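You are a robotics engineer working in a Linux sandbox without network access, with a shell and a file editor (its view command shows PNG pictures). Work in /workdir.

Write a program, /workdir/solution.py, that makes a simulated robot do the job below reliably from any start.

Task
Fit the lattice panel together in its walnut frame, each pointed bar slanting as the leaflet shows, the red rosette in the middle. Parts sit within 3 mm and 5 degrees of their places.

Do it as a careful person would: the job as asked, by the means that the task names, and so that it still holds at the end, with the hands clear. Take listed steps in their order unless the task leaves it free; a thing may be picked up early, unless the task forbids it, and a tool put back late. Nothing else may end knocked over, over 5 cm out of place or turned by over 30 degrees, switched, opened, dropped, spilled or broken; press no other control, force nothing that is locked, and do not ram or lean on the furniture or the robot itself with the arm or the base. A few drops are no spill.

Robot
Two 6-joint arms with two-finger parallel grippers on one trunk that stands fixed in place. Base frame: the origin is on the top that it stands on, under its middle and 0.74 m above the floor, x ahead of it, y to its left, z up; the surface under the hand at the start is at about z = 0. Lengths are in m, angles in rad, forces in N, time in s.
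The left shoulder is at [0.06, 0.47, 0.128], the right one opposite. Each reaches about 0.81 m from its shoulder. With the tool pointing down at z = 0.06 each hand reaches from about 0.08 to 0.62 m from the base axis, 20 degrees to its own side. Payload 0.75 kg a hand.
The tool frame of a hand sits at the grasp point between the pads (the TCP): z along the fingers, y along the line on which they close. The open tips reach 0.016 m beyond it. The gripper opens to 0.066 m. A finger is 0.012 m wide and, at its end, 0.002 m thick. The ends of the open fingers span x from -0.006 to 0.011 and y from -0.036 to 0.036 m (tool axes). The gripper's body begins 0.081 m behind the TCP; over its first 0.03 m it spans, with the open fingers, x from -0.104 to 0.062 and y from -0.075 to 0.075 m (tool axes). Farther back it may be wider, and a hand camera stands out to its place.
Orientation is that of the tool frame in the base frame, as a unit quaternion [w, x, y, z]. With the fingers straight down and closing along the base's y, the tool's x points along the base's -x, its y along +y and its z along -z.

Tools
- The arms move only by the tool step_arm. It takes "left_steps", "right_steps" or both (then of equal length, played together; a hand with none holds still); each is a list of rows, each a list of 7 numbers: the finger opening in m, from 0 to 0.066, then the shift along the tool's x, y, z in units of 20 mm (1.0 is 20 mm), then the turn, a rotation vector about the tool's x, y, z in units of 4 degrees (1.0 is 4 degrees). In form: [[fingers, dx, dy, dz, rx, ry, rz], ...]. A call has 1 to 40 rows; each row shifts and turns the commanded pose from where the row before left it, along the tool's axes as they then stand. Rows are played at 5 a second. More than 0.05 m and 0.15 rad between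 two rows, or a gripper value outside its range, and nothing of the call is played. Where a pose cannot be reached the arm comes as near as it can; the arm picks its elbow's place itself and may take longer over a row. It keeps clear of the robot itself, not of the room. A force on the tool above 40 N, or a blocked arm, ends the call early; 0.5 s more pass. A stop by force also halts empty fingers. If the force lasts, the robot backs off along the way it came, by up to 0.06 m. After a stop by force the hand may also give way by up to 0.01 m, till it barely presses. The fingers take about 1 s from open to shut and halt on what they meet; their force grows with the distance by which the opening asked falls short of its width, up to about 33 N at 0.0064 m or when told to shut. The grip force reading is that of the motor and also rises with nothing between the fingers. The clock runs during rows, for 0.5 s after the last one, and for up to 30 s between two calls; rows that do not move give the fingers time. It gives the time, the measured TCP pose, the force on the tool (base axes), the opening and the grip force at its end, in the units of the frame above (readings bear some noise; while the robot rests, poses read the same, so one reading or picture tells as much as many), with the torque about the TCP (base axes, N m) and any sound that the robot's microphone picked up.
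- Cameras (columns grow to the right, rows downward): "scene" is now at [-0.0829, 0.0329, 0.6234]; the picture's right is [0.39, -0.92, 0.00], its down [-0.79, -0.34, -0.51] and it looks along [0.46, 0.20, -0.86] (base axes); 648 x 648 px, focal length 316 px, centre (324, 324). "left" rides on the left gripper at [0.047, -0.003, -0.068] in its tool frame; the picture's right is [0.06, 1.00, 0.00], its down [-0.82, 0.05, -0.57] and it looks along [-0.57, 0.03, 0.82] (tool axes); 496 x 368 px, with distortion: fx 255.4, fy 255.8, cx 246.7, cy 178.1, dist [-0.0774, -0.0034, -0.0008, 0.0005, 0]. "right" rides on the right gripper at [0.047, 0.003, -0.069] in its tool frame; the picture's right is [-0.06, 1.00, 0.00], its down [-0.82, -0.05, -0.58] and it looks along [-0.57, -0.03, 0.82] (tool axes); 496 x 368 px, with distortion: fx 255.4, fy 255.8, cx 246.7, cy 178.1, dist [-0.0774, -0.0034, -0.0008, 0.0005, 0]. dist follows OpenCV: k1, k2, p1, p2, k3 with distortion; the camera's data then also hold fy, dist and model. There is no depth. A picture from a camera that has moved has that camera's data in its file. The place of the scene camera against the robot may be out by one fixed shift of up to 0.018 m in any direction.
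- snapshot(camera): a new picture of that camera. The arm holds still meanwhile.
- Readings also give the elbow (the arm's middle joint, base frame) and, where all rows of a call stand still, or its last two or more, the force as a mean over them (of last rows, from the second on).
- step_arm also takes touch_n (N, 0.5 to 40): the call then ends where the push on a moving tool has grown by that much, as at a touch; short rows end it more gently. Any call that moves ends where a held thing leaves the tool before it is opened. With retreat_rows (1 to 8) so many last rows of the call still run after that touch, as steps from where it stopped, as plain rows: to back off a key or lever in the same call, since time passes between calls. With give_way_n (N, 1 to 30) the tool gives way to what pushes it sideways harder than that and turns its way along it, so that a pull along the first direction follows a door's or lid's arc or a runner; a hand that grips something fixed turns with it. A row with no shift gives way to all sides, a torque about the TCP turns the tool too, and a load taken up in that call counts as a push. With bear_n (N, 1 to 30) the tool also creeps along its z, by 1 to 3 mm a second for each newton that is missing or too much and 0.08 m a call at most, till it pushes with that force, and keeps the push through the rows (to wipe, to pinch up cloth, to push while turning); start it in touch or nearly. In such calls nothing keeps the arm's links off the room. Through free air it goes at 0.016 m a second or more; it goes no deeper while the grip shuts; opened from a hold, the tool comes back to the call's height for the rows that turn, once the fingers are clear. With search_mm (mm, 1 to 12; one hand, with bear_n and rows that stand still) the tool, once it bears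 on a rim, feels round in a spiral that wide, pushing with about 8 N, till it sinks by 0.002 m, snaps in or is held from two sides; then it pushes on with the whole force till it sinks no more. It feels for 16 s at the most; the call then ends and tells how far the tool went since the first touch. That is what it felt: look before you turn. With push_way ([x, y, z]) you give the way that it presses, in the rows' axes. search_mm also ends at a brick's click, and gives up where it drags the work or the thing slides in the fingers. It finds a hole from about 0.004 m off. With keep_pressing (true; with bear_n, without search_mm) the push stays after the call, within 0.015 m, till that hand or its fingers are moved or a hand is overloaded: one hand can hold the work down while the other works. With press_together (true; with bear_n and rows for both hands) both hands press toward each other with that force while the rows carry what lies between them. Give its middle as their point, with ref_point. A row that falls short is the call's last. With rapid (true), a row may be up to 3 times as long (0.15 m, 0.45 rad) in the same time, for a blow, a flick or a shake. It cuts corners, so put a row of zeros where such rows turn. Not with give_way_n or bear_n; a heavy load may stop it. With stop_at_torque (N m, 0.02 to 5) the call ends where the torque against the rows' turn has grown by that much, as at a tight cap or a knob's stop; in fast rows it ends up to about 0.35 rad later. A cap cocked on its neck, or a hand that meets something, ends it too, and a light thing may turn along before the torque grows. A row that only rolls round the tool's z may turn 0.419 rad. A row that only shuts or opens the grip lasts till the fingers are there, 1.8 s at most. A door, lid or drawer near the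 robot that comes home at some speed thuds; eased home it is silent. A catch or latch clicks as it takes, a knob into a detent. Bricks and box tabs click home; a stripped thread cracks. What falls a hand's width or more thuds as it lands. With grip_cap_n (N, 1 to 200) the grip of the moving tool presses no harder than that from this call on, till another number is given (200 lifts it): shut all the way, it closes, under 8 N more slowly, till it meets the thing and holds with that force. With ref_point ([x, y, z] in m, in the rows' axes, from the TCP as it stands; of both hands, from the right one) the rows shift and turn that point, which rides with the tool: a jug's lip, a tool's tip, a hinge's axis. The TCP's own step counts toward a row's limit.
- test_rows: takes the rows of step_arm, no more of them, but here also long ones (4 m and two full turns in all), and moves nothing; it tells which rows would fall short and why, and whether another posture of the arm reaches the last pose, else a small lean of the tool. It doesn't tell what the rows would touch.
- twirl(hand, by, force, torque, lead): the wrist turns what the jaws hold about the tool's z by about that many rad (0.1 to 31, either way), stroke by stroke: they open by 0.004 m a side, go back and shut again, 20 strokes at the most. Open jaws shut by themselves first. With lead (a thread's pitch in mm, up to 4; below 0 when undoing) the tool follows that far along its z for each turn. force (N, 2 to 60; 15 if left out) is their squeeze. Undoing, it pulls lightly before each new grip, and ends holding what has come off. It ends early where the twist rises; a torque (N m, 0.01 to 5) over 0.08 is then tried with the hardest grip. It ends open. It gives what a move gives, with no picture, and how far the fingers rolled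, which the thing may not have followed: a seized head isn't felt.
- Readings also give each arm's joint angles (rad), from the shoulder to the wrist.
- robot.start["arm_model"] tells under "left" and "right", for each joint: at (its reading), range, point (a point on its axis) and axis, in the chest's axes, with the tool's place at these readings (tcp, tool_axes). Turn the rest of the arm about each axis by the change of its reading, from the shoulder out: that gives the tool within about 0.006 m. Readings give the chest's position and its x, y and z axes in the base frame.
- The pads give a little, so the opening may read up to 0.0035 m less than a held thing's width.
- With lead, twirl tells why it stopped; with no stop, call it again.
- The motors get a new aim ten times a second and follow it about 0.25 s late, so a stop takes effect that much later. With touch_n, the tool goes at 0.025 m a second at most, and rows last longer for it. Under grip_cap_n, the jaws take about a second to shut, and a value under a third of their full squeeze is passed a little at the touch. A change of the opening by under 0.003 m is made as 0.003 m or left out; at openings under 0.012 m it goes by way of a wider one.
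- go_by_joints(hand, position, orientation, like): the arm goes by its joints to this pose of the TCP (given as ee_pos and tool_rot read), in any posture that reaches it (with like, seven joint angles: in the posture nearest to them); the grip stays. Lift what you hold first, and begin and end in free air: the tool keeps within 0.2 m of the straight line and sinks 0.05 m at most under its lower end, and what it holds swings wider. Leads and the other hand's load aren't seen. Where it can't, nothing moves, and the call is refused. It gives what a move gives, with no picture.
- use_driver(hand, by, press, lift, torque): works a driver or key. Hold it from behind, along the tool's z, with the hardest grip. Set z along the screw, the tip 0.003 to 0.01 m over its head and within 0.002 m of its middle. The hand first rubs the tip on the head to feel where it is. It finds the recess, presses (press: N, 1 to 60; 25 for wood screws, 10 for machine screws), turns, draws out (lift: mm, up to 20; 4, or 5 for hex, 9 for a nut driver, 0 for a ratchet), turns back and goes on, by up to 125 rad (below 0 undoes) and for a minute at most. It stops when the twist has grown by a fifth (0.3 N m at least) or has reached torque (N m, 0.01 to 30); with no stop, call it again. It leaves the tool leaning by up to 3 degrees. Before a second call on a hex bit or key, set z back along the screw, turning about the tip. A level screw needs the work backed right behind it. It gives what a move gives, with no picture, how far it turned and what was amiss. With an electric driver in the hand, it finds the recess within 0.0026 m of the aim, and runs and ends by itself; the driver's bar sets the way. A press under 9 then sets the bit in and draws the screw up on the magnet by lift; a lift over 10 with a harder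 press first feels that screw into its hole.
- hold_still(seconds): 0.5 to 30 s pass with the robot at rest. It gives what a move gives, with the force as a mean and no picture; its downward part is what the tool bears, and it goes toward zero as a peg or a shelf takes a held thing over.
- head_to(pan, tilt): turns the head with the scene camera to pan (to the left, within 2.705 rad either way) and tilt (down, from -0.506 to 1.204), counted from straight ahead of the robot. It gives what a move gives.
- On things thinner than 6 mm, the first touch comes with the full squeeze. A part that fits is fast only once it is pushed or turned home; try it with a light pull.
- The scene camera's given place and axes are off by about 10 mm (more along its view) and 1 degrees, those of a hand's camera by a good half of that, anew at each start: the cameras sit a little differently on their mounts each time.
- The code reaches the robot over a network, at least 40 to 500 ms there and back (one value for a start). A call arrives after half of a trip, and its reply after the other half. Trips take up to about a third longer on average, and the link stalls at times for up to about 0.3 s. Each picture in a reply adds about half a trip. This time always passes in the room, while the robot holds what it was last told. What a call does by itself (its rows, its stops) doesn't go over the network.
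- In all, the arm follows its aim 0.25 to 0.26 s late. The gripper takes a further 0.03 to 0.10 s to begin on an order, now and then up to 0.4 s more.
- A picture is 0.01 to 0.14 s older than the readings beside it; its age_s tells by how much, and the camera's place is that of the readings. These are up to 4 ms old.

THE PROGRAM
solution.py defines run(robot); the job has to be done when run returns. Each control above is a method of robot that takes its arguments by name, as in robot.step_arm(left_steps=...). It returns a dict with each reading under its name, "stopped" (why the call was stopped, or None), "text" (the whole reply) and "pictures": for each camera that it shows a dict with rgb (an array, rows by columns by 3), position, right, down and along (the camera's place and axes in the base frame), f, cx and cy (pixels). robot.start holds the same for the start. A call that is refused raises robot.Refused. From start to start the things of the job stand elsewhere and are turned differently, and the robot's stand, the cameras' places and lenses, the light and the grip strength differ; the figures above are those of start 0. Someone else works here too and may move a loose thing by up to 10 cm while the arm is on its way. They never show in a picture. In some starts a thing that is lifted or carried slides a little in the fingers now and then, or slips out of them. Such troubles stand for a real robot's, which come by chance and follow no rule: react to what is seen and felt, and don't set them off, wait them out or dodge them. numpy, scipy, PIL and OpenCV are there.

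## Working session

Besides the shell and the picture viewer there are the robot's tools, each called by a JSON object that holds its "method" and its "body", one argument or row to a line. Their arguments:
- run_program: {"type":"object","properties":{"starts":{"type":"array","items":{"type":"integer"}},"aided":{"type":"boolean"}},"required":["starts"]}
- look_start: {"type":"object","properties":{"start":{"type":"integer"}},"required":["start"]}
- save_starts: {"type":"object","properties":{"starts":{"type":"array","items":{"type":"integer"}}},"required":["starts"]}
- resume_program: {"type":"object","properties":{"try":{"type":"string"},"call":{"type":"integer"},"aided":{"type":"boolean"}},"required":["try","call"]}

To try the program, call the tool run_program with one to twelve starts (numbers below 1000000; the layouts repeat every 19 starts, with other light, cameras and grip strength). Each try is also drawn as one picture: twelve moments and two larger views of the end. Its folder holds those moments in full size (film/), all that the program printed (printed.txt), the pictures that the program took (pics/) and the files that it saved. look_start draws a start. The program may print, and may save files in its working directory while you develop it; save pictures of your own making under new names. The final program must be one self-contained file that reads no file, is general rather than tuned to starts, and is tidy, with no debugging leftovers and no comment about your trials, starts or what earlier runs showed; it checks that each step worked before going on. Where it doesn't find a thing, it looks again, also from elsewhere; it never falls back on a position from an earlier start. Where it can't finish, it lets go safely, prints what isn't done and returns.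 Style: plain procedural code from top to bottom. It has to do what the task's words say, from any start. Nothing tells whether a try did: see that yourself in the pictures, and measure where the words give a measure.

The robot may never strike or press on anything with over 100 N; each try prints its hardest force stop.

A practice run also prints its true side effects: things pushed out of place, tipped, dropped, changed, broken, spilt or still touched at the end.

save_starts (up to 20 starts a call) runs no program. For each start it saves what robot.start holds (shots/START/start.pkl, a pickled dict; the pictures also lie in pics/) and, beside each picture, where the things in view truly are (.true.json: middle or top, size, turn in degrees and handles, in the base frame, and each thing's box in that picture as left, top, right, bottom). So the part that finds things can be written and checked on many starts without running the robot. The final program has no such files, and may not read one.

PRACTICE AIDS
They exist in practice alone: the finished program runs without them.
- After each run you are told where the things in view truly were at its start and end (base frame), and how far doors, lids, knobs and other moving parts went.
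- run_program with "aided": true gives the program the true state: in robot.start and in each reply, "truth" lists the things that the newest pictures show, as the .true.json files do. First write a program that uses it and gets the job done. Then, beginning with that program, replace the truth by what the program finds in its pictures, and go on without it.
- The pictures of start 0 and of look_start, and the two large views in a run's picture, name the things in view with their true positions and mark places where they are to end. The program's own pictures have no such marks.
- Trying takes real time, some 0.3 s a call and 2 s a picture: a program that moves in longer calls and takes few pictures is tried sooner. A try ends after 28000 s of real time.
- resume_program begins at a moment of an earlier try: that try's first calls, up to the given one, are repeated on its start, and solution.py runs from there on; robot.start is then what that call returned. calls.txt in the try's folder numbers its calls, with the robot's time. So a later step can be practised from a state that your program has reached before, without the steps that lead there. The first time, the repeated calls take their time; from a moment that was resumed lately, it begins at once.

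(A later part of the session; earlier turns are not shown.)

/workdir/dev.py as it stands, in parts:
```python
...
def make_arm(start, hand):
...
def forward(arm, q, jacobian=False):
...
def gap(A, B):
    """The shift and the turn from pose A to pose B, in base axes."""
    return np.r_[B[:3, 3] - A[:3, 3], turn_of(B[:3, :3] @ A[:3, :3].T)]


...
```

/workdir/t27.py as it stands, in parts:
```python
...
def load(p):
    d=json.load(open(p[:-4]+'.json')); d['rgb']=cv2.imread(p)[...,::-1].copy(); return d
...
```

{"method": "run_program", "body": {
  "starts": [111,100]
}}

```text
start 111: the program ran to its end; ended at 199 s after 152 calls; force stops 0; side effects: none; picture: runs/015_start111/film.png
truly, at the start (base frame, m): walnut lattice frame middle [0.365, 0.039, 0.011], turned 170.0 degrees; notched maple strip middle [0.302, 0.202, 0.009], turned 8.0 degrees; notched maple strip middle [0.458, 0.288, 0.009], turned 16.0 degrees; notched maple strip middle [0.368, 0.399, 0.009], turned -3.0 degrees; notched maple strip middle [0.337, 0.344, 0.009], turned -3.0 degrees; pointed oak bar middle [0.139, -0.258, 0.009], turned 43.0 degrees; pointed oak bar middle [0.424, -0.317, 0.009], turned -121.0 degrees; pointed oak bar middle [0.186, 0.028, 0.009], turned -108.0 degrees; pointed oak bar middle [0.297, -0.214, 0.009], turned 6.0 degrees; pointed oak bar middle [0.247, -0.165, 0.009], turned 177.0 degrees; pointed oak bar middle [0.359, -0.156, 0.009], turned -140.0 degrees; pointed oak bar middle [0.127, -0.024, 0.009], turned 55.0 degrees; pointed oak bar middle [0.317, -0.281, 0.009], turned 34.0 degrees; red rosette middle [0.167, 0.333, 0.013], turned 64.0 degrees; red caul middle [0.305, -0.415, 0.015], turned -90.0 degrees; leaflet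 middle [0.607, 0.026, 0.133], turned -90.0 degrees
truly, at the end (base frame, m): walnut lattice frame middle [0.365, 0.039, 0.011], turned 170.0 degrees; notched maple strip middle [0.302, 0.202, 0.009], turned 8.0 degrees; notched maple strip middle [0.458, 0.288, 0.009], turned 16.0 degrees; notched maple strip middle [0.368, 0.399, 0.009], turned -3.0 degrees; notched maple strip middle [0.337, 0.344, 0.009], turned -3.0 degrees; pointed oak bar middle [0.139, -0.258, 0.009], turned 43.0 degrees; pointed oak bar middle [0.424, -0.317, 0.009], turned -121.0 degrees; pointed oak bar middle [0.186, 0.028, 0.009], turned -108.0 degrees; pointed oak bar middle [0.297, -0.214, 0.009], turned 6.0 degrees; pointed oak bar middle [0.247, -0.165, 0.009], turned 177.0 degrees; pointed oak bar middle [0.359, -0.156, 0.009], turned -140.0 degrees; pointed oak bar middle [0.127, -0.024, 0.009], turned 55.0 degrees; pointed oak bar middle [0.317, -0.281, 0.009], turned 34.0 degrees; red rosette middle [0.167, 0.333, 0.013], turned 64.0 degrees; red caul middle [0.305, -0.415, 0.015], turned -90.0 degrees; checkered strip middle [0.305, -0.472, 0.009], turned -90.0 degrees

start 100: the program ran to its end; ended at 213 s after 152 calls; force stops 0; side effects: none; picture: runs/015_start100/film.png
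truly, at the start (base frame, m): walnut lattice frame middle [0.207, 0.037, 0.011], turned 171.0 degrees; notched maple strip middle [0.291, 0.215, 0.009], turned 173.0 degrees; notched maple strip middle [0.348, 0.307, 0.009], turned 7.0 degrees; notched maple strip middle [0.3, 0.258, 0.009], turned 2.0 degrees; notched maple strip middle [0.384, 0.357, 0.009], turned 3.0 degrees; pointed oak bar middle [0.399, 0.131, 0.009], turned 60.0 degrees; pointed oak bar middle [0.368, -0.098, 0.009], turned -67.0 degrees; pointed oak bar middle [0.504, -0.263, 0.009], turned -47.0 degrees; pointed oak bar middle [0.315, -0.231, 0.009], turned 103.0 degrees; pointed oak bar middle [0.188, -0.17, 0.009], turned 75.0 degrees; pointed oak bar middle [0.451, 0.007, 0.009], turned 61.0 degrees; pointed oak bar middle [0.407, -0.193, 0.009], turned -156.0 degrees; pointed oak bar middle [0.211, -0.346, 0.009], turned -147.0 degrees; red rosette middle [0.301, 0.455, 0.013], turned -151.0 degrees; leaflet middle [0.608, 0.027, 0.133], turned -87.0 degrees; red caul middle [0.305, -0.415, 0.015], turned -90.0 degrees
truly, at the end (base frame, m): walnut lattice frame middle [0.207, 0.037, 0.011], turned 171.0 degrees; notched maple strip middle [0.291, 0.215, 0.009], turned 173.0 degrees; notched maple strip middle [0.348, 0.307, 0.009], turned 7.0 degrees; notched maple strip middle [0.3, 0.258, 0.009], turned 2.0 degrees; notched maple strip middle [0.384, 0.357, 0.009], turned 3.0 degrees; pointed oak bar middle [0.399, 0.131, 0.009], turned 60.0 degrees; pointed oak bar middle [0.368, -0.098, 0.009], turned -67.0 degrees; pointed oak bar middle [0.504, -0.263, 0.009], turned -47.0 degrees; pointed oak bar middle [0.315, -0.231, 0.009], turned 103.0 degrees; pointed oak bar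 middle [0.188, -0.17, 0.009], turned 75.0 degrees; pointed oak bar middle [0.451, 0.007, 0.009], turned 61.0 degrees; pointed oak bar middle [0.407, -0.193, 0.009], turned -156.0 degrees; pointed oak bar middle [0.211, -0.346, 0.009], turned -147.0 degrees; red rosette middle [0.301, 0.455, 0.013], turned -151.0 degrees; red caul middle [0.305, -0.415, 0.015], turned -90.0 degrees; checkered strip middle [0.305, -0.472, 0.009], turned -90.0 degrees
```

```bash
cd /workdir; python3 - <<'EOF'
import pickle, numpy as np
np.set_printoptions(precision=1, suppress=True, linewidth=220)
o = pickle.load(open('/workdir/runs/015_start111/exp.pkl','rb'))
for tag,t,q,r,F in o[:76]:
    print('%-9s %5.1f'%(tag,t), (q-o[0][2])[1]*1e3//1, 'read', (r-o[0][3])*1e3, 'lag', (r-q)*1e3, F)
EOF
```

```text
go          6.6 0.0 read [0. 0. 0. 0. 0. 0.] lag [-1.1 -4.9 17.8 11.6 -1.4  2. ] [-10.4, -0.6, -2.7]
hold        7.7 0.0 read [-0.3  0.9 -2.5  0.7  0.2 -2. ] lag [-1.4 -3.9 15.3 12.3 -1.2 -0. ] [-10.8, 0.5, -3.1]
hold        8.9 0.0 read [-0.5  0.7 -3.3  0.6  0.4 -2. ] lag [-1.5 -4.2 14.4 12.2 -1.  -0. ] [-9.7, 1.0, -3.8]
hold       10.0 0.0 read [-0.5  0.6 -3.6  0.6  0.2 -2. ] lag [-1.5 -4.2 14.1 12.2 -1.2 -0. ] [-9.1, 0.2, -3.1]
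hold       11.1 0.0 read [-0.6  0.7 -4.1  0.6 -0.3 -2. ] lag [-1.7 -4.1 13.7 12.1 -1.7 -0. ] [-8.0, 0.2, -2.9]
hold       16.8 0.0 read [-1.   2.1 -7.3  0.4  0.7 -4. ] lag [-2.1 -2.7 10.4 12.  -0.7 -2. ] [-6.4, 0.0, -1.5]
slow       17.6 5.0 read [-0.8  8.4 -9.5  7.5  6.9 -4. ] lag [-6.9 -1.5 13.2 14.   0.5 -7. ] [-10.8, -0.9, -4.0]
slow       18.4 10.0 read [  3.1   8.7 -10.7   9.4   6.5   1. ] lag [-8.  -6.2 17.1 11.  -4.9 -7. ] [-7.9, -0.7, -0.8]
slow       19.3 15.0 read [  7.2  22.2 -26.2  16.9  19.2   5. ] lag [-8.9  2.3  6.5 13.4  2.8 -8. ] [-10.7, -0.7, -3.8]
slow       20.2 20.0 read [ 13.4  22.1 -27.   18.6  13.6  10. ] lag [-7.7 -2.8 10.8 10.1 -7.8 -8. ] [-1.7, -1.2, 0.2]
slow       21.0 25.0 read [ 18.7  27.1 -27.4  23.7  22.2  15. ] lag [-7.4 -2.8 15.3 10.3 -4.2 -8. ] [-10.7, -1.9, -4.0]
slow       21.8 30.0 read [ 22.5  39.6 -44.5  30.6  34.7  19. ] lag [-8.6  4.8  3.2 12.2  3.3 -9. ] [-9.8, -0.6, -3.5]
slow       22.7 35.0 read [ 29.2  39.9 -45.   30.5  33.1  26. ] lag [-6.8  0.   7.8  7.1 -3.3 -7. ] [-2.7, -0.8, 0.1]
slow       23.5 40.0 read [ 32.3  46.8 -52.7  37.5  43.5  29. ] lag [-8.8  1.9  5.   9.1  2.1 -9. ] [-11.8, -0.3, -3.9]
slow       24.4 45.0 read [ 35.5  56.1 -65.5  44.2  54.7  33. ] lag [-10.6   6.2  -2.7  10.8   8.3 -10. ] [-10.5, 0.2, -3.4]
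slow       25.2 49.0 read [ 42.   58.6 -70.6  46.   55.6  40. ] lag [-9.1  3.8 -2.9  7.6  4.2 -8. ] [-4.9, -1.0, -0.7]
slow       26.0 44.0 read [ 42.5  58.8 -70.9  46.2  57.3  40. ] lag [-3.6  8.9 -8.1 12.8 10.9 -3. ] [-11.2, -0.5, -3.0]
slow       26.8 39.0 read [ 42.9  58.8 -70.8  39.4  46.4  40. ] lag [  1.8  13.9 -13.   10.9   5.    2. ] [3.9, 0.7, 2.9]
slow       27.8 34.0 read [ 37.5  57.8 -66.3  33.2  42.4  35. ] lag [  1.4  17.9 -13.6   9.8   6.    2. ] [7.7, 1.4, 1.7]
slow       28.6 29.0 read [ 31.6  58.5 -59.3  30.7  33.   29. ] lag [  0.5  23.6 -11.6  12.2   1.6   1. ] [11.6, -0.3, 2.5]
slow       29.4 24.0 read [ 26.6  57.  -49.5  28.2  28.1  22. ] lag [ 0.5 27.1 -6.7 14.8  1.7 -1. ] [12.0, 1.0, 3.2]
slow       30.3 19.0 read [ 24.1  48.6 -38.7  25.5  18.6  21. ] lag [ 3.  23.7 -0.9 17.  -2.8  3. ] [12.7, 1.1, 2.1]
slow       31.1 14.0 read [ 17.6  41.5 -33.5  19.6  13.8  14. ] lag [ 1.5 21.6 -0.8 16.2 -2.6  1. ] [12.4, 0.4, 2.7]
slow       31.9 9.0 read [ 14.7  41.6 -33.4  16.3  15.9  12. ] lag [ 3.6 26.7 -5.6 17.8  4.5  4. ] [8.2, 0.3, 0.2]
slow       32.8 4.0 read [  6.8  33.2 -30.3   9.7  10.7   3. ] lag [ 0.7 23.3 -7.5 16.3  4.3 -0. ] [12.6, -0.2, 2.1]
slow       33.6 -1.0 read [  3.2  33.3 -30.5   5.5  10.5   1. ] lag [  2.2  28.4 -12.7  17.1   9.1   3. ] [10.7, 0.6, 2.5]
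slow       34.5 -6.0 read [ -2.8  24.9 -19.4   2.1  -1.7  -4. ] lag [ 1.1 25.  -6.6 18.6  1.9  3. ] [11.6, -0.1, 2.3]
slow       35.4 -11.0 read [-10.1  19.  -13.7  -3.   -8.7 -12. ] lag [-1.2 24.1 -5.9 18.5 -0.1 -0. ] [12.2, -0.4, 2.9]
slow       36.2 -16.0 read [-12.6  18.8 -13.8  -9.4  -6.8 -14. ] lag [  1.3  29.  -11.1  17.1   6.8   3. ] [8.3, 0.2, 0.2]
slow       37.1 -21.0 read [-18.8  13.1 -10.  -11.1 -11.6 -21. ] lag [  0.1  28.2 -12.3  20.5   7.    1. ] [11.9, 0.5, 2.5]
slow       37.9 -26.0 read [-21.5   2.3   3.1 -21.4 -22.9 -25. ] lag [ 2.4 22.4 -4.2 15.2  0.7  2. ] [12.0, 0.2, 3.2]
slow       38.7 -31.0 read [-29.4  -0.3   5.4 -23.7 -23.5 -32. ] lag [-0.4 24.8 -6.9 17.8  5.1 -0. ] [11.1, 0.1, 2.4]
slow       39.6 -36.0 read [-34.1  -8.8  17.  -25.6 -35.1 -37. ] lag [-0.2 21.3 -0.2 20.9 -1.5 -0. ] [12.2, 0.3, 2.9]
slow       40.4 -41.0 read [-39.5  -9.   17.3 -30.8 -34.7 -40. ] lag [-0.6 26.1 -4.9 20.8  3.9  2. ] [7.8, -0.3, 1.3]
slow       41.2 -46.0 read [-42.1 -19.8  29.4 -39.2 -47.1 -44. ] lag [ 1.8 20.4  2.2 17.3 -3.5  3. ] [11.6, -0.1, 2.2]
slow       42.1 -51.0 read [-49.6 -20.   30.1 -39.4 -44.4 -51. ] lag [-0.7 25.1 -2.2 22.1  4.2  1. ] [6.0, 0.6, -0.6]
slow       42.9 -46.0 read [-49.6 -20.1  30.5 -39.4 -46.9 -51. ] lag [-5.6 20.1  3.3 17.1 -3.3 -4. ] [10.6, 0.4, 1.9]
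slow       43.7 -41.0 read [-50.1 -20.7  30.8 -37.6 -37.3 -51. ] lag [-11.2  14.4   8.6  13.9   1.3  -9. ] [-7.5, 0.0, -3.3]
slow       44.6 -36.0 read [-40.9 -20.6  28.  -37.5 -36.2 -42. ] lag [-7.   9.5 10.8  9.  -2.6 -5. ] [-6.0, -0.3, -3.8]
slow       45.4 -31.0 read [-39.  -19.2  16.  -27.6 -24.8 -40. ] lag [-10.1   5.9   3.8  14.    3.8  -8. ] [-10.0, -0.1, -4.0]
slow       46.2 -26.0 read [-31.5 -19.5  15.6 -27.4 -26.1 -33. ] lag [-7.6  0.6  8.3  9.2 -2.5 -6. ] [-5.5, 0.1, -1.0]
slow       47.1 -21.0 read [-29.  -11.3   9.6 -18.6 -16.6 -32. ] lag [-10.    3.8   7.4  13.    2.  -10. ] [-10.8, 0.2, -3.1]
slow       47.9 -16.0 read [-20.  -10.9   8.6 -18.6 -16.9 -23. ] lag [-6.  -0.7 11.4  8.  -3.3 -6. ] [-6.4, 0.1, -0.9]
slow       48.7 -11.0 read [-19.9   0.5  -3.9  -9.6  -7.  -23. ] lag [-11.    5.6   3.8  12.    1.6 -11. ] [-10.9, -0.5, -3.8]
slow       49.5 -6.0 read [-16.9   1.   -5.1  -2.   -6.5 -19. ] lag [-13.    1.1   7.7  14.6  -2.9 -12. ] [-7.2, -0.6, -1.6]
slow       50.5 -1.0 read [ -8.9   8.2 -12.9  -1.6   3.6 -12. ] lag [-10.    3.3   4.8  10.    2.2 -10. ] [-10.7, -0.2, -2.8]
slow       51.3 4.0 read [ -6.6   9.6 -14.4   7.2   4.5  -9. ] lag [-12.6  -0.3   8.4  13.7  -1.9 -12. ] [-8.8, 0.1, -1.8]
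slow       52.1 9.0 read [  3.4  15.7 -17.4   7.6   8.8  -0. ] lag [-7.6  0.8 10.3  9.1 -2.6 -8. ] [-10.6, -0.3, -2.2]
slow       53.0 14.0 read [  5.8  23.6 -31.   16.3  23.3   3. ] lag [-10.3   3.8   1.8  12.9   6.9 -10. ] [-12.0, 0.1, -3.2]
slow       53.9 19.0 read [ 12.9  26.  -33.6  16.4  24.5  10. ] lag [-8.2  1.2  4.2  7.9  3.1 -8. ] [-6.7, -0.7, -2.2]
slow       54.8 24.0 read [ 18.3  29.2 -32.9  23.5  26.6  15. ] lag [-7.8 -0.7  9.9 10.1  0.2 -8. ] [-11.8, -1.6, -3.4]
slow       55.6 29.0 read [ 22.7  37.8 -43.9  30.7  37.2  21. ] lag [-8.3  3.   3.9 12.2  5.8 -7. ] [-11.1, -0.7, -3.5]
slow       56.4 24.0 read [ 23.3  38.8 -45.   25.1  29.6  21. ] lag [-2.8  9.  -2.2 11.7  3.2 -2. ] [0.5, 0.3, 0.4]
slow       57.3 19.0 read [ 22.8  38.6 -44.6  25.7  29.2  21. ] lag [ 1.8 13.7 -6.8 17.3  7.8  3. ] [-0.6, 0.5, 0.4]
slow       58.1 14.0 read [ 18.9  38.  -42.1  19.8  21.   17. ] lag [ 2.8 18.1 -9.3 16.3  4.6  4. ] [8.9, 0.7, 3.1]
slow       59.0 19.0 read [ 18.7  37.9 -41.6  19.7  21.5  15. ] lag [-2.3 13.  -3.8 11.3  0.1 -3. ] [4.7, -0.9, 0.8]
slow       59.9 24.0 read [ 19.   37.9 -42.4  26.8  31.7  15. ] lag [-7.1  8.   0.3 13.4  5.3 -8. ] [-6.5, -0.1, -1.8]
slow       60.7 29.0 read [ 24.   38.4 -43.3  26.4  30.7  21. ] lag [-7.1  3.5  4.5  8.  -0.7 -7. ] [-7.3, -0.9, -3.7]
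ramp0.004  65.6 -51.0 read [-50.7 -20.1  23.6 -41.5 -44.8 -58. ] lag [-1.8 25.  -8.7 20.1  3.8 -6. ] [7.8, 0.0, 0.8]
hold       66.7 -51.0 read [-51.1 -21.   24.6 -41.6 -44.5 -58. ] lag [-2.1 24.1 -7.7 20.   4.1 -6. ] [5.5, 0.8, 0.4]
hold       69.3 -51.0 read [-51.4 -21.9  25.1 -41.8 -44.3 -58. ] lag [-2.5 23.2 -7.2 19.8  4.3 -6. ] [6.7, 0.0, -0.3]
ramp0.004  74.0 29.0 read [ 24.9  36.7 -40.9  26.4  31.4  22. ] lag [-6.2  1.8  6.9  7.9 -0.  -6. ] [-10.5, -1.3, -3.5]
hold       75.1 29.0 read [ 25.4  36.8 -41.4  26.6  30.9  22. ] lag [-5.7  2.   6.4  8.1 -0.5 -6. ] [-6.3, -1.1, -1.9]
hold       77.7 29.0 read [ 25.7  37.6 -42.9  26.7  31.5  22. ] lag [-5.4  2.7  4.9  8.3  0.1 -6. ] [-7.0, -0.8, -1.1]
ramp0.010  80.0 -51.0 read [-47.4 -21.3  25.9 -42.3 -43.9 -53. ] lag [ 1.6 23.9 -6.3 19.2  4.7 -1. ] [11.3, 0.2, 2.6]
hold       81.1 -51.0 read [-47.7 -22.4  27.8 -42.5 -45.6 -53. ] lag [ 1.2 22.8 -4.5 19.1  3.  -1. ] [10.0, 0.2, 2.4]
hold       83.7 -51.0 read [-47.9 -23.6  29.  -42.6 -45.6 -53. ] lag [ 1.  21.6 -3.3 19.   3.  -1. ] [8.7, 1.0, 1.4]
ramp0.010  86.0 29.0 read [ 25.3  31.2 -35.5  26.5  31.4  21. ] lag [-5.8 -3.7 12.2  8.1  0.  -7. ] [-11.2, -0.3, -3.9]
hold       87.1 29.0 read [ 25.1  32.1 -37.2  28.4  32.3  21. ] lag [-6.  -2.8 10.5 10.   0.9 -7. ] [-8.4, -0.1, -2.8]
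hold       89.7 29.0 read [ 25.4  32.3 -38.2  28.6  32.3  21. ] lag [-5.6 -2.6  9.5 10.2  0.9 -7. ] [-7.3, -0.3, -2.8]
ramp0.040  90.8 -51.0 read [-57.6 -16.9  22.7 -42.8 -44.8 -60. ] lag [-8.7 28.2 -9.6 18.7  3.8 -8. ] [11.9, -0.3, 2.0]
hold       92.0 -51.0 read [-57.3 -19.2  25.8 -44.7 -47.  -60. ] lag [-8.4 25.9 -6.4 16.9  1.6 -8. ] [11.3, -0.2, 1.0]
hold       94.6 -51.0 read [-57.  -20.3  27.4 -44.6 -46.8 -60. ] lag [-8.1 24.9 -4.8 17.   1.8 -8. ] [9.7, 0.1, 2.2]
ramp0.040  95.7 29.0 read [ 24.4  31.5 -31.3  28.6  27.4  17. ] lag [ -6.6  -3.3  16.4  10.1  -4.  -11. ] [-10.0, -0.6, -3.1]
hold       96.9 29.0 read [ 24.6  31.5 -31.6  28.7  27.2  17. ] lag [ -6.5  -3.4  16.1  10.2  -4.2 -11. ] [-8.3, -0.3, -2.7]
hold       99.5 29.0 read [ 24.9  32.1 -32.9  28.4  27.5  17. ] lag [ -6.2  -2.8  14.9   9.9  -3.9 -11. ] [-7.1, -0.1, -0.9]
```

```bash
cd /workdir; cat > t31.py <<'EOF'
import pickle, numpy as np
G = {}
exec(open('dev.py').read(), G)
globals().update({k: v for k, v in G.items() if not k.startswith('__')})
np.set_printoptions(precision=2, suppress=True, linewidth=220)
start, _, _ = pickle.load(open('runs/014_start111/log.pkl', 'rb'))
arm = make_arm(start, 'right')
o = pickle.load(open('/workdir/runs/015_start111/exp.pkl','rb'))
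for tag,t,q,r,F in o[:130]:
    if tag != 'slow': continue
    A, B = forward(arm, q), forward(arm, r)
    print('%-9s %5.1f'%(tag,t), 'aim', A[:3,3]*1e3, 'lag', gap(A, B)*1e3, F)
EOF
python3 t31.py
```

```text
slow       17.6 aim [ 552.84 -466.52  177.88] lag [-2.74 -0.58 -3.28 13.82 12.15  0.34] [-10.8, -0.9, -4.0]
slow       18.4 aim [ 553.02 -463.06  176.92] lag [-2.62 -1.74 -2.12 10.77  6.   -0.89] [-7.9, -0.7, -0.8]
slow       19.3 aim [ 553.18 -459.59  175.97] lag [-1.68 -1.71 -3.07 13.16 11.63 -0.61] [-10.7, -0.7, -3.8]
slow       20.2 aim [ 553.3  -456.13  175.02] lag [-0.6  -1.77 -1.82  9.96  0.17  0.29] [-1.7, -1.2, 0.2]
slow       21.0 aim [ 553.41 -452.66  174.08] lag [-2.21 -1.64 -3.18  9.98  8.31  0.62] [-10.7, -1.9, -4.0]
slow       21.8 aim [ 553.48 -449.19  173.14] lag [-0.98 -1.81 -3.24 11.84 11.3   0.77] [-9.8, -0.6, -3.5]
slow       22.7 aim [ 553.53 -445.72  172.2 ] lag [-0.73 -1.98 -2.3   6.89  4.42  0.16] [-2.7, -0.8, 0.1]
slow       23.5 aim [ 553.55 -442.25  171.27] lag [-1.15 -2.55 -2.37  8.81  8.94  0.48] [-11.8, -0.3, -3.9]
slow       24.4 aim [ 553.54 -438.78  170.34] lag [-0.64 -3.12 -2.14 10.39 11.67  0.  ] [-10.5, 0.2, -3.4]
slow       25.2 aim [ 553.5  -435.31  169.41] lag [ 0.1  -2.99 -0.91  7.42  5.03 -0.73] [-4.9, -1.0, -0.7]
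slow       26.0 aim [ 553.54 -438.78  170.34] lag [-0.24  0.78 -1.84 12.28 12.09  0.26] [-11.2, -0.5, -3.0]
slow       26.8 aim [ 553.55 -442.25  171.27] lag [ 1.95  3.15 -2.87 10.66  6.41  0.25] [3.9, 0.7, 2.9]
slow       27.8 aim [ 553.53 -445.72  172.2 ] lag [ 2.07  2.72 -4.7   9.38 10.74 -0.17] [7.7, 1.4, 1.7]
slow       28.6 aim [ 553.48 -449.19  173.14] lag [ 2.82  2.79 -8.14 11.79 14.08 -0.22] [11.6, -0.3, 2.5]
slow       29.4 aim [ 553.41 -452.66  174.08] lag [  1.99   3.26 -11.28  14.24  22.41   1.72] [12.0, 1.0, 3.2]
slow       30.3 aim [ 553.3  -456.13  175.02] lag [  1.6    4.93 -11.32  16.61  20.44   0.11] [12.7, 1.1, 2.1]
slow       31.1 aim [ 553.18 -459.59  175.97] lag [  1.52   3.99 -10.37  15.92  18.56   0.6 ] [12.4, 0.4, 2.7]
slow       31.9 aim [ 553.02 -463.06  176.92] lag [  1.28   5.36 -11.42  17.61  25.89  -0.12] [8.2, 0.3, 0.2]
slow       32.8 aim [ 552.84 -466.52  177.88] lag [ 1.66  3.62 -9.18 16.18 20.1   1.  ] [12.6, -0.2, 2.1]
slow       33.6 aim [ 552.63 -469.99  178.84] lag [  1.97   4.49 -10.14  17.13  24.77  -0.52] [10.7, 0.6, 2.5]
slow       34.5 aim [ 552.39 -473.44  179.8 ] lag [  2.11   4.24 -10.3   18.83  20.2   -1.69] [11.6, -0.1, 2.3]
slow       35.4 aim [ 552.12 -476.9   180.77] lag [  2.38   3.1  -10.07  18.72  17.87  -0.94] [12.2, -0.4, 2.9]
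slow       36.2 aim [ 551.83 -480.35  181.74] lag [  2.27   4.05 -10.94  17.63  24.47  -1.49] [8.3, 0.2, 0.2]
slow       37.1 aim [ 551.51 -483.8   182.72] lag [  2.49   4.1  -10.22  20.97  22.57  -0.66] [11.9, 0.5, 2.5]
slow       37.9 aim [ 551.17 -487.25  183.7 ] lag [ 1.93  4.15 -9.8  15.71 18.53  0.55] [12.0, 0.2, 3.2]
slow       38.7 aim [ 550.79 -490.69  184.68] lag [  1.71   3.29 -10.18  18.52  22.47  -0.33] [11.1, 0.1, 2.4]
slow       39.6 aim [ 550.39 -494.13  185.67] lag [  1.61   4.03 -10.47  21.61  18.8    0.07] [12.2, 0.3, 2.9]
slow       40.4 aim [ 549.97 -497.57  186.66] lag [  1.73   3.77 -11.46  21.89  24.12  -2.51] [7.8, -0.3, 1.3]
slow       41.2 aim [ 549.51 -500.99  187.65] lag [  1.59   4.29 -10.75  18.39  18.12  -0.85] [11.6, -0.1, 2.2]
slow       42.1 aim [ 549.03 -504.42  188.65] lag [  1.17   4.02 -11.85  23.55  25.9   -1.63] [6.0, 0.6, -0.6]
slow       42.9 aim [ 549.51 -500.99  187.65] lag [  1.09   0.59 -10.95  17.78  19.38  -1.38] [10.6, 0.4, 1.9]
slow       43.7 aim [ 549.97 -497.57  186.66] lag [-1.37 -2.63 -9.86 14.42 23.97 -2.11] [-7.5, 0.0, -3.3]
slow       44.6 aim [ 550.39 -494.13  185.67] lag [-1.19 -1.57 -8.07  9.36 17.55 -1.8 ] [-6.0, -0.3, -3.8]
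slow       45.4 aim [ 550.79 -490.69  184.68] lag [-1.29 -2.11 -4.18 13.92 13.19 -1.95] [-10.0, -0.1, -4.0]
slow       46.2 aim [ 551.17 -487.25  183.7 ] lag [-1.17 -1.85 -2.9   8.98  6.26 -1.38] [-5.5, 0.1, -1.0]
slow       47.1 aim [ 551.51 -483.8   182.72] lag [-1.71 -2.3  -4.22 12.76 12.97  0.11] [-10.8, 0.2, -3.1]
slow       47.9 aim [ 551.83 -480.35  181.74] lag [-1.63 -1.35 -3.14  7.79  7.24  0.11] [-6.4, 0.1, -0.9]
slow       48.7 aim [ 552.12 -476.9   180.77] lag [-0.82 -3.   -3.97 11.66 10.88  0.17] [-10.9, -0.5, -3.8]
slow       49.5 aim [ 552.39 -473.44  179.8 ] lag [-0.89 -3.46 -2.9  14.14  5.71 -0.75] [-7.2, -0.6, -1.6]
slow       50.5 aim [ 552.63 -469.99  178.84] lag [-1.23 -2.91 -3.14  9.69 10.31  0.17] [-10.7, -0.2, -2.8]
slow       51.3 aim [ 552.84 -466.52  177.88] lag [-1.24 -3.48 -2.38 13.34  5.99 -0.45] [-8.8, 0.1, -1.8]
slow       52.1 aim [ 553.02 -463.06  176.92] lag [-1.42 -1.94 -3.52  8.87  8.48  0.46] [-10.6, -0.3, -2.2]
slow       53.0 aim [ 553.18 -459.59  175.97] lag [-1.48 -2.51 -2.37 12.55 12.32  0.09] [-12.0, 0.1, -3.2]
slow       53.9 aim [ 553.3  -456.13  175.02] lag [-1.3  -2.47 -1.82  7.65  8.39  0.02] [-6.7, -0.7, -2.2]
slow       54.8 aim [ 553.41 -452.66  174.08] lag [-1.91 -1.84 -2.58  9.8   9.31  0.42] [-11.8, -1.6, -3.4]
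slow       55.6 aim [ 553.48 -449.19  173.14] lag [-1.68 -1.71 -2.54 11.88 12.68 -0.93] [-11.1, -0.7, -3.5]
slow       56.4 aim [ 553.41 -452.66  174.08] lag [ 0.19  0.96 -3.68 11.4  10.08 -0.49] [0.5, 0.3, 0.4]
slow       57.3 aim [ 553.3  -456.13  175.02] lag [ 0.3   4.33 -4.62 17.03 15.07 -0.72] [-0.6, 0.5, 0.4]
slow       58.1 aim [ 553.18 -459.59  175.97] lag [ 1.62  4.69 -6.07 16.18 13.75 -0.78] [8.9, 0.7, 3.1]
slow       59.0 aim [ 553.3  -456.13  175.02] lag [ 1.3   1.13 -5.22 11.03  9.42  0.86] [4.7, -0.9, 0.8]
slow       59.9 aim [ 553.41 -452.66  174.08] lag [-0.71 -0.84 -3.98 12.99 13.66  1.3 ] [-6.5, -0.1, -1.8]
slow       60.7 aim [ 553.48 -449.19  173.14] lag [-0.48 -1.91 -3.04  7.73  7.26  0.03] [-7.3, -0.9, -3.7]
slow      117.1 aim [ 405.71 -467.28  162.55] lag [-0.61 -0.62 -2.75 11.    7.68  2.88] [-0.6, -1.3, -2.4]
slow      117.9 aim [ 406.2  -464.58  162.28] lag [-1.3  -1.22 -2.38  6.65  2.92  2.7 ] [-0.8, -1.2, -0.8]
slow      118.8 aim [ 406.67 -461.87  162.03] lag [-2.47 -1.13 -2.13 10.55  2.11  2.78] [-4.8, -0.5, -2.3]
slow      119.6 aim [ 407.12 -459.16  161.77] lag [-3.22 -1.84 -2.97 12.38  3.55  4.14] [-6.3, -1.0, -3.1]
slow      120.5 aim [ 407.55 -456.44  161.52] lag [-3.35 -1.66 -2.91  7.38  5.44  4.96] [-5.7, -0.8, -2.5]
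slow      121.3 aim [ 407.96 -453.71  161.26] lag [-3.56 -2.89 -2.56  9.51  5.13  4.74] [-6.3, -0.7, -2.0]
slow      122.2 aim [ 408.36 -450.98  161.01] lag [-2.46 -2.52 -3.01 11.53  4.58 -0.87] [-6.6, -1.0, -2.8]
slow      123.1 aim [ 408.73 -448.24  160.77] lag [-2.53 -3.06 -2.57  8.01 -1.19 -1.57] [-5.6, -0.9, -1.2]
slow      123.9 aim [ 409.09 -445.5   160.52] lag [-2.49 -2.1  -2.02 10.61  3.77 -2.67] [-6.6, -1.1, -2.7]
slow      124.8 aim [ 409.42 -442.74  160.28] lag [-3.12 -2.16 -1.98 12.13  4.67 -2.92] [-6.8, -1.5, -2.8]
slow      125.6 aim [ 409.09 -445.5   160.52] lag [-2.79 -0.3  -2.12 10.48 10.19 -1.23] [-2.3, 0.2, -0.5]
slow      126.4 aim [ 408.73 -448.24  160.77] lag [-1.13  1.54 -2.27 11.28  8.91 -1.81] [1.1, 1.1, 0.3]
slow      127.3 aim [ 408.36 -450.98  161.01] lag [ 0.04  2.78 -2.81  9.51 11.1   0.06] [4.6, 0.7, 1.8]
slow      128.3 aim [ 407.96 -453.71  161.26] lag [ 1.54  2.31 -3.06  9.55  4.42 -1.5 ] [7.1, 0.5, 2.4]
slow      129.2 aim [ 407.55 -456.44  161.52] lag [ 1.95  1.94 -3.32  9.86  7.93 -0.76] [7.0, 0.6, 2.4]
slow      130.0 aim [ 407.12 -459.16  161.77] lag [ 2.18  2.06 -3.57 10.67 12.93  1.  ] [6.5, 0.8, 1.0]
slow      130.9 aim [ 406.67 -461.87  162.03] lag [ 2.23  2.77 -3.43 10.86  7.59 -0.06] [6.7, 1.3, 2.1]
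slow      131.7 aim [ 406.2  -464.58  162.28] lag [ 2.5   1.88 -2.78 15.14  9.04 -2.01] [7.1, 1.3, 1.1]
slow      132.6 aim [ 405.71 -467.28  162.55] lag [ 2.09  2.78 -2.55 15.97 11.49 -4.88] [6.4, 0.7, 1.3]
slow      133.4 aim [ 405.2  -469.97  162.81] lag [ 2.8   2.57 -2.91 15.49 13.84  3.72] [7.1, 0.4, 1.4]
slow      134.2 aim [ 404.68 -472.65  163.07] lag [ 1.52  3.15 -4.07 16.14  6.88  2.82] [7.6, 1.2, 2.0]
slow      135.0 aim [ 404.13 -475.33  163.34] lag [ 1.87  2.93 -3.94 15.99 10.77  1.44] [6.9, 0.7, -0.1]
slow      135.9 aim [ 403.57 -478.    163.61] lag [ 1.43  3.7  -3.41 17.4  12.42  0.66] [7.2, 0.9, 1.8]
slow      136.7 aim [ 402.99 -480.65  163.88] lag [ 0.91  2.96 -3.08 18.75  6.13 -2.6 ] [6.9, 1.4, 1.4]
slow      137.5 aim [ 402.39 -483.3   164.16] lag [ 1.01  3.51 -3.15 17.32  6.62 -2.63] [6.0, 1.2, 1.1]
slow      138.3 aim [ 401.78 -485.95  164.43] lag [ 2.02  2.75 -2.63 16.73  7.58  4.26] [6.7, -0.4, 1.9]
slow      139.2 aim [ 401.14 -488.58  164.71] lag [ 1.66  3.38 -2.81 18.1   9.32  2.17] [7.2, 0.1, 1.0]
slow      140.0 aim [ 400.49 -491.2   164.99] lag [ 1.61  3.1  -2.89 16.48 10.16  0.83] [7.4, -0.4, 1.0]
slow      140.8 aim [ 399.82 -493.81  165.27] lag [ 1.28  3.81 -3.07 17.05 10.62  1.54] [6.9, 0.6, 1.8]
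slow      141.7 aim [ 399.14 -496.42  165.55] lag [ 1.56  3.92 -3.25 17.37  9.54 -0.17] [6.6, -0.7, 1.8]
slow      142.5 aim [ 399.82 -493.81  165.27] lag [-0.62  1.31 -3.07 12.05 10.76  0.84] [1.1, -0.8, -1.4]
slow      143.3 aim [ 400.49 -491.2   164.99] lag [-1.39 -1.2  -2.79  6.74  6.42  2.34] [1.2, -1.1, 0.3]
slow      144.2 aim [ 401.14 -488.58  164.71] lag [-2.64 -1.52 -2.51  9.29  5.49  3.86] [-4.8, -0.4, -1.9]
slow      145.0 aim [ 401.78 -485.95  164.43] lag [-3.98 -1.35 -2.33 12.32  6.31  5.57] [-5.8, -0.7, -2.4]
slow      146.0 aim [ 402.39 -483.3   164.16] lag [-3.49 -1.3  -1.96  8.43  4.58  1.5 ] [-6.2, -0.1, -2.2]
slow      146.8 aim [ 402.99 -480.65  163.88] lag [-3.49 -1.34 -3.28 13.43  9.42 -2.56] [-5.8, -0.7, -3.7]
slow      147.6 aim [ 403.57 -478.    163.61] lag [-3.77 -1.3  -2.41  8.85  4.18  1.28] [-6.2, -0.3, -3.2]
slow      148.5 aim [ 404.13 -475.33  163.34] lag [-3.53 -1.77 -1.84 12.11  5.27  0.23] [-6.3, -0.4, -2.7]
slow      149.3 aim [ 404.68 -472.65  163.07] lag [-3.68 -1.15 -2.77 13.54  7.62  2.92] [-6.9, 0.2, -2.4]
slow      150.1 aim [ 405.2  -469.97  162.81] lag [-3.8  -1.33 -2.21  9.22  1.08  4.94] [-4.7, -1.1, -2.2]
slow      151.0 aim [ 405.71 -467.28  162.55] lag [-3.61 -0.92 -2.15 11.55  0.62 -2.47] [-7.0, -0.3, -3.1]
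slow      151.8 aim [ 406.2  -464.58  162.28] lag [-3.4  -0.82 -2.48  6.85  3.23 -0.2 ] [-5.6, -0.1, -3.1]
slow      152.6 aim [ 406.67 -461.87  162.03] lag [-3.47 -0.73 -2.93 10.27  4.05  1.21] [-6.1, -1.4, -2.5]
slow      153.5 aim [ 407.12 -459.16  161.77] lag [-3.22 -0.94 -2.97 12.74  4.66  1.57] [-5.8, 0.4, -3.4]
slow      154.3 aim [ 407.55 -456.44  161.52] lag [-3.25 -1.36 -1.82  7.4   5.42  2.96] [-6.1, -1.0, -2.0]
slow      155.2 aim [ 407.96 -453.71  161.26] lag [-3.46 -1.19 -1.96  9.53  4.71  4.75] [-6.9, -1.3, -2.8]
slow      156.0 aim [ 407.55 -456.44  161.52] lag [-2.55  1.64 -2.12 14.49  8.02  3.88] [-3.7, 0.0, -0.5]
slow      156.8 aim [ 407.12 -459.16  161.77] lag [-1.52  3.16 -2.37 14.23  9.64  3.47] [-1.1, 0.8, -0.2]
```

```bash
cd /workdir; cat > t32.py <<'EOF'
import pickle, numpy as np, glob, cv2
np.set_printoptions(precision=2, suppress=True, linewidth=220)
files = sorted(glob.glob('data/rows_014*.pkl'))
im = np.full((6 * 200, 6 * 250, 3), 255, np.uint8)
R = [(-3, 3), (-6, 6), (-4, 4), (-0.5, 0.5), (-0.5, 0.5), (-0.3, 0.3)]
row = 0
for f in files:
    m = pickle.load(open(f, 'rb'))
    for hand in ('left', 'right'):
        ms = [x for x in m if x['hand'] == hand]
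        if len(ms) < 40: continue
        tau = np.array([x['J'].T @ np.r_[x['force'], x['torque']] for x in ms])
        lag = np.array([x['read'] - x['path'][-1] for x in ms]) * 1e3
        q = np.array([x['read'] for x in ms])
        near = np.linalg.norm(np.diff(q, axis=0), axis=1) < 0.12
        dt, dl = np.diff(tau, axis=0)[near], np.diff(lag, axis=0)[near]
        c = (dt * dl).sum(0) / (dt * dt).sum(0)
        print(f[-7:-4], hand[0], len(dt), 'mrad/Nm', c, 'resid', (dl - c * dt).std(0), 'tau80', np.percentile(np.abs(tau), 75, axis=0))
        if row < 6 and f[-7:-4] in ('111', '101', '100'):
            for j in range(6):
                cv2.rectangle(im, (j * 250, row * 200), (j * 250 + 249, row * 200 + 199), (0, 0, 0))
                for t, x in zip(tau[:, j], ms):
                    d = x['read'][j] - x['before'][j]
                    col = (255, 0, 0) if d > 0.004 else (0, 0, 255) if d < -0.004 else (0, 180, 0)
                    cv2.circle(im, (int(j * 250 + (np.hypot(*x['J'][:2, 0]) - 0.1) / 0.55 * 250), int(row * 200 + 100 - np.clip(t / R[j][1], -1, 1) * 100)), 2, col, -1)
            row += 1
cv2.imwrite('v/tau.png', im)
EOF
python3 t32.py
```

```text
100 l 88 mrad/Nm [ 3.69  5.16  3.67 -2.44 -0.91 48.86] resid [4.63 9.11 5.3  4.14 4.82 4.98] tau80 [0.36 1.12 1.79 0.19 1.09 0.08]
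100 r 67 mrad/Nm [-0.05  9.52  2.97  2.09  0.72 28.22] resid [3.06 8.76 5.83 4.28 5.66 5.98] tau80 [0.33 1.33 1.65 0.19 1.11 0.06]
101 l 96 mrad/Nm [ 2.71  5.78  3.51 -0.98  0.39 48.32] resid [3.56 8.93 5.74 6.12 5.27 6.82] tau80 [0.3  1.21 1.84 0.15 1.13 0.07]
101 r 98 mrad/Nm [-0.07  6.8   2.48  0.62  0.89 34.06] resid [ 4.67 13.27  6.98  4.41  5.3   5.13] tau80 [0.78 1.45 2.49 0.29 2.2  0.08]
102 l 42 mrad/Nm [ 2.43  5.06  4.41  0.47 -1.69 71.73] resid [ 5.24 10.95  5.09  5.88  5.79  6.1 ] tau80 [0.31 1.2  2.12 0.18 1.13 0.07]
103 l 86 mrad/Nm [10.18  4.31  3.13  0.42 -0.12 58.02] resid [ 5.81 16.58  5.91  6.38  5.03  5.98] tau80 [0.35 1.17 2.29 0.19 1.55 0.09]
104 l 46 mrad/Nm [ 2.65  2.2   3.58 -0.77 -0.96 31.26] resid [ 4.24 14.09  6.29  5.22  7.75  4.23] tau80 [0.32 1.35 2.26 0.17 1.52 0.07]
104 r 152 mrad/Nm [ 6.18  7.24  3.32 -3.13  0.04 51.86] resid [ 5.04 13.39  5.43  4.01  4.86  4.85] tau80 [0.36 1.13 2.2  0.2  1.4  0.07]
106 l 104 mrad/Nm [ 1.04  5.49  3.99  1.41 -0.07 53.27] resid [3.49 8.3  5.44 4.6  4.6  5.73] tau80 [0.32 1.26 2.03 0.19 1.09 0.08]
106 r 48 mrad/Nm [ 1.13  3.88  2.12 -0.85  1.81 47.45] resid [ 4.42 11.03  6.95  5.95  6.3   7.03] tau80 [0.49 1.33 2.14 0.19 1.65 0.07]
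108 l 85 mrad/Nm [ 3.01  2.96  3.32  0.04 -0.1  49.28] resid [ 4.18 10.96  6.19  4.34  6.09  5.04] tau80 [0.41 1.48 2.27 0.18 1.41 0.08]
108 r 81 mrad/Nm [ 2.43  4.96  2.95 -1.88  0.79 35.09] resid [ 3.83 10.34  6.4   4.29  6.05  5.05] tau80 [0.39 1.51 1.99 0.21 1.46 0.06]
109 l 92 mrad/Nm [ 5.4   5.16  3.48 -3.62 -0.89 66.88] resid [ 5.16 12.94  5.51  4.14  5.41  5.68] tau80 [0.37 1.42 2.41 0.2  1.41 0.09]
109 r 76 mrad/Nm [ 0.64  5.1   2.49  2.39  0.53 50.3 ] resid [ 3.43 12.43  6.56  4.12  6.47  5.59] tau80 [0.41 1.3  2.31 0.22 1.47 0.09]
110 l 125 mrad/Nm [ 2.5   5.59  3.92  2.75 -0.87 47.54] resid [4.   9.89 4.69 4.39 4.6  5.5 ] tau80 [0.31 1.21 1.83 0.18 1.17 0.08]
110 r 45 mrad/Nm [ 0.79  5.3   2.51 -4.01  0.78 47.53] resid [ 3.52 10.41  7.08  3.9   5.89  5.47] tau80 [0.3  1.23 1.81 0.16 1.23 0.06]
111 l 126 mrad/Nm [ 4.79  4.38  3.76 -4.3  -0.51 61.42] resid [ 4.07 12.2   6.46  4.47  5.32  5.7 ] tau80 [0.3  1.35 2.24 0.15 1.48 0.08]
111 r 139 mrad/Nm [ 0.45  6.86  3.51 -0.9  -0.36 58.29] resid [ 4.65 14.95  7.57  4.81  5.4   5.66] tau80 [0.5  1.6  2.52 0.24 2.02 0.09]
```

View /workdir/v/tau.png

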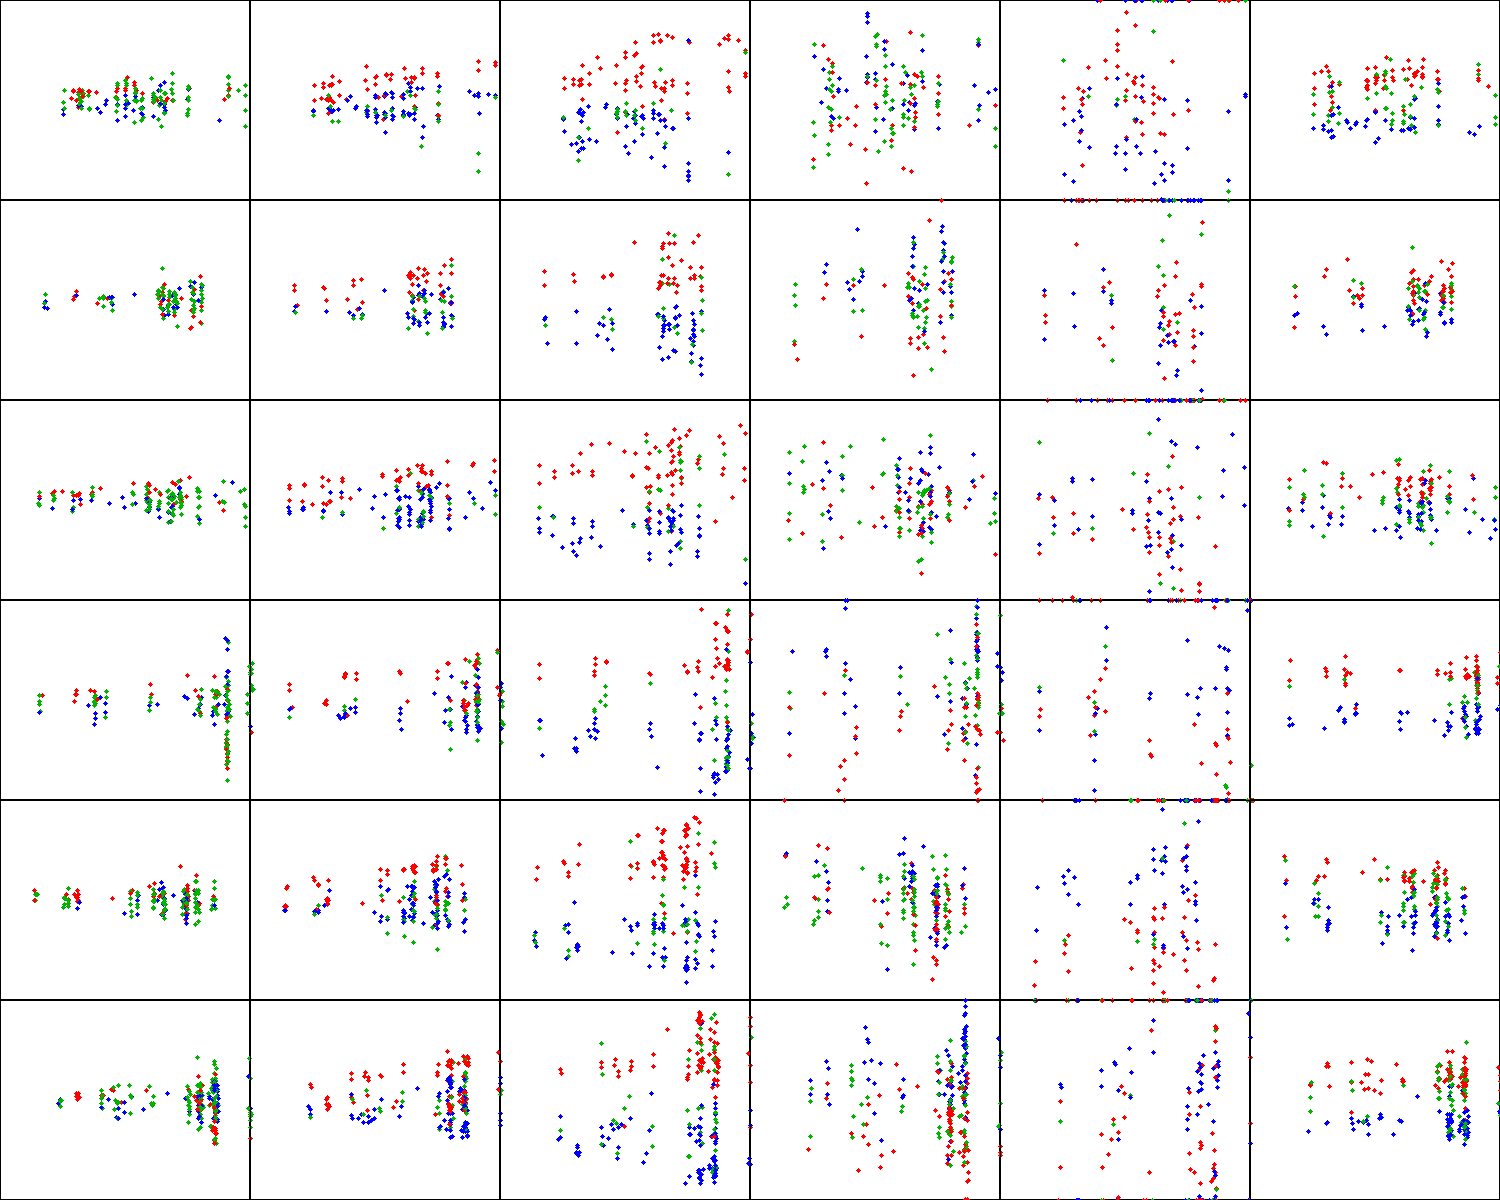

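```bash
cd /workdir; cat > t32.py <<'EOF'
import pickle, numpy as np, glob, cv2
np.set_printoptions(precision=2, suppress=True, linewidth=220)
files = sorted(glob.glob('data/rows_014*.pkl'))
data = []
for f in files:
    m = pickle.load(open(f, 'rb'))
    for hand in ('left', 'right'):
        ms = [x for x in m if x['hand'] == hand]
        if len(ms) >= 40: data.append((f[-7:-4] + hand[0], ms))
def taus(ms, d):
    return np.array([x['J'].T @ np.r_[x['force'], np.cross(-d * x['T'][:3, 2], x['force'])] for x in ms])
for d in (0, 0.05, 0.1, 0.13, 0.15, 0.17, 0.2, 0.23):
    DT, DL = [], []
    for name, ms in data:
        tau = taus(ms, d)
        lag = np.array([x['read'] - x['path'][-1] for x in ms]) * 1e3
        q = np.array([x['read'] for x in ms])
        near = np.linalg.norm(np.diff(q, axis=0), axis=1) < 0.12
        DT.append(np.diff(tau, axis=0)[near]); DL.append(np.diff(lag, axis=0)[near])
    dt, dl = np.vstack(DT), np.vstack(DL)
    c = (dt * dl).sum(0) / (dt * dt).sum(0)
    print(d, c, 'resid', (dl - c * dt).std(0), dl.std(0))
im = np.full((6 * 200, 6 * 250, 3), 255, np.uint8)
R = [(-3, 3), (-4, 4), (-3, 3), (-0.5, 0.5), (-0.5, 0.5), (-0.3, 0.3)]
row = 0
for name, ms in data:
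    if row < 6 and name[:3] in ('111', '101', '100'):
        tau = taus(ms, 0.17)
        for j in range(3):
            cv2.rectangle(im, (j * 500, row * 200), (j * 500 + 499, row * 200 + 199), (0, 0, 0))
            for t, x in zip(tau[:, j], ms):
                d = x['read'][j] - x['before'][j]
                col = (255, 0, 0) if d > 0.004 else (0, 0, 255) if d < -0.004 else (0, 180, 0)
                cv2.circle(im, (int(j * 500 + (np.hypot(*x['J'][:2, 0]) - 0.1) / 0.55 * 500), int(row * 200 + 100 - np.clip(t / R[j][1], -1, 1) * 100)), 2, col, -1)
        row += 1
cv2.imwrite('v/tau.png', im)
EOF
python3 t32.py
```

```text
0 [   2.63    5.15    3.26   -3.19   -0.11 2030.51] resid [ 4.57 12.27  6.17  4.7   5.55  6.84] [ 4.8  14.1   9.52  4.75  5.55  6.91]
0.05 [   3.34    7.14    3.91   -4.25   -0.14 1502.96] resid [ 4.5  10.41  6.02  4.71  5.55  6.89] [ 4.8  14.1   9.52  4.75  5.55  6.91]
0.1 [   4.13    8.23    4.8    -6.38   -0.22 -851.12] resid [4.41 8.19 5.88 4.71 5.55 6.9 ] [ 4.8  14.1   9.52  4.75  5.55  6.91]
0.13 [    4.58     8.35     5.48    -9.12    -0.31 -1748.44] resid [4.35 6.98 5.82 4.71 5.55 6.87] [ 4.8  14.1   9.52  4.75  5.55  6.91]
0.15 [    4.84     8.24     5.99   -12.78    -0.43 -1921.26] resid [4.32 6.32 5.82 4.71 5.55 6.85] [ 4.8  14.1   9.52  4.75  5.55  6.91]
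0.17 [    5.06     8.03     6.53   -21.34    -0.72 -1909.1 ] resid [4.29 5.81 5.87 4.71 5.55 6.84] [ 4.8  14.1   9.52  4.75  5.55  6.91]
0.2 [    5.27     7.58     7.3   1728.6    111.28 -1754.31] resid [4.25 5.36 6.1  4.69 5.55 6.82] [ 4.8  14.1   9.52  4.75  5.55  6.91]
0.23 [    5.32     7.05     7.73    21.14     0.71 -1565.44] resid [4.23 5.23 6.64 4.7  5.55 6.81] [ 4.8  14.1   9.52  4.75  5.55  6.91]
```

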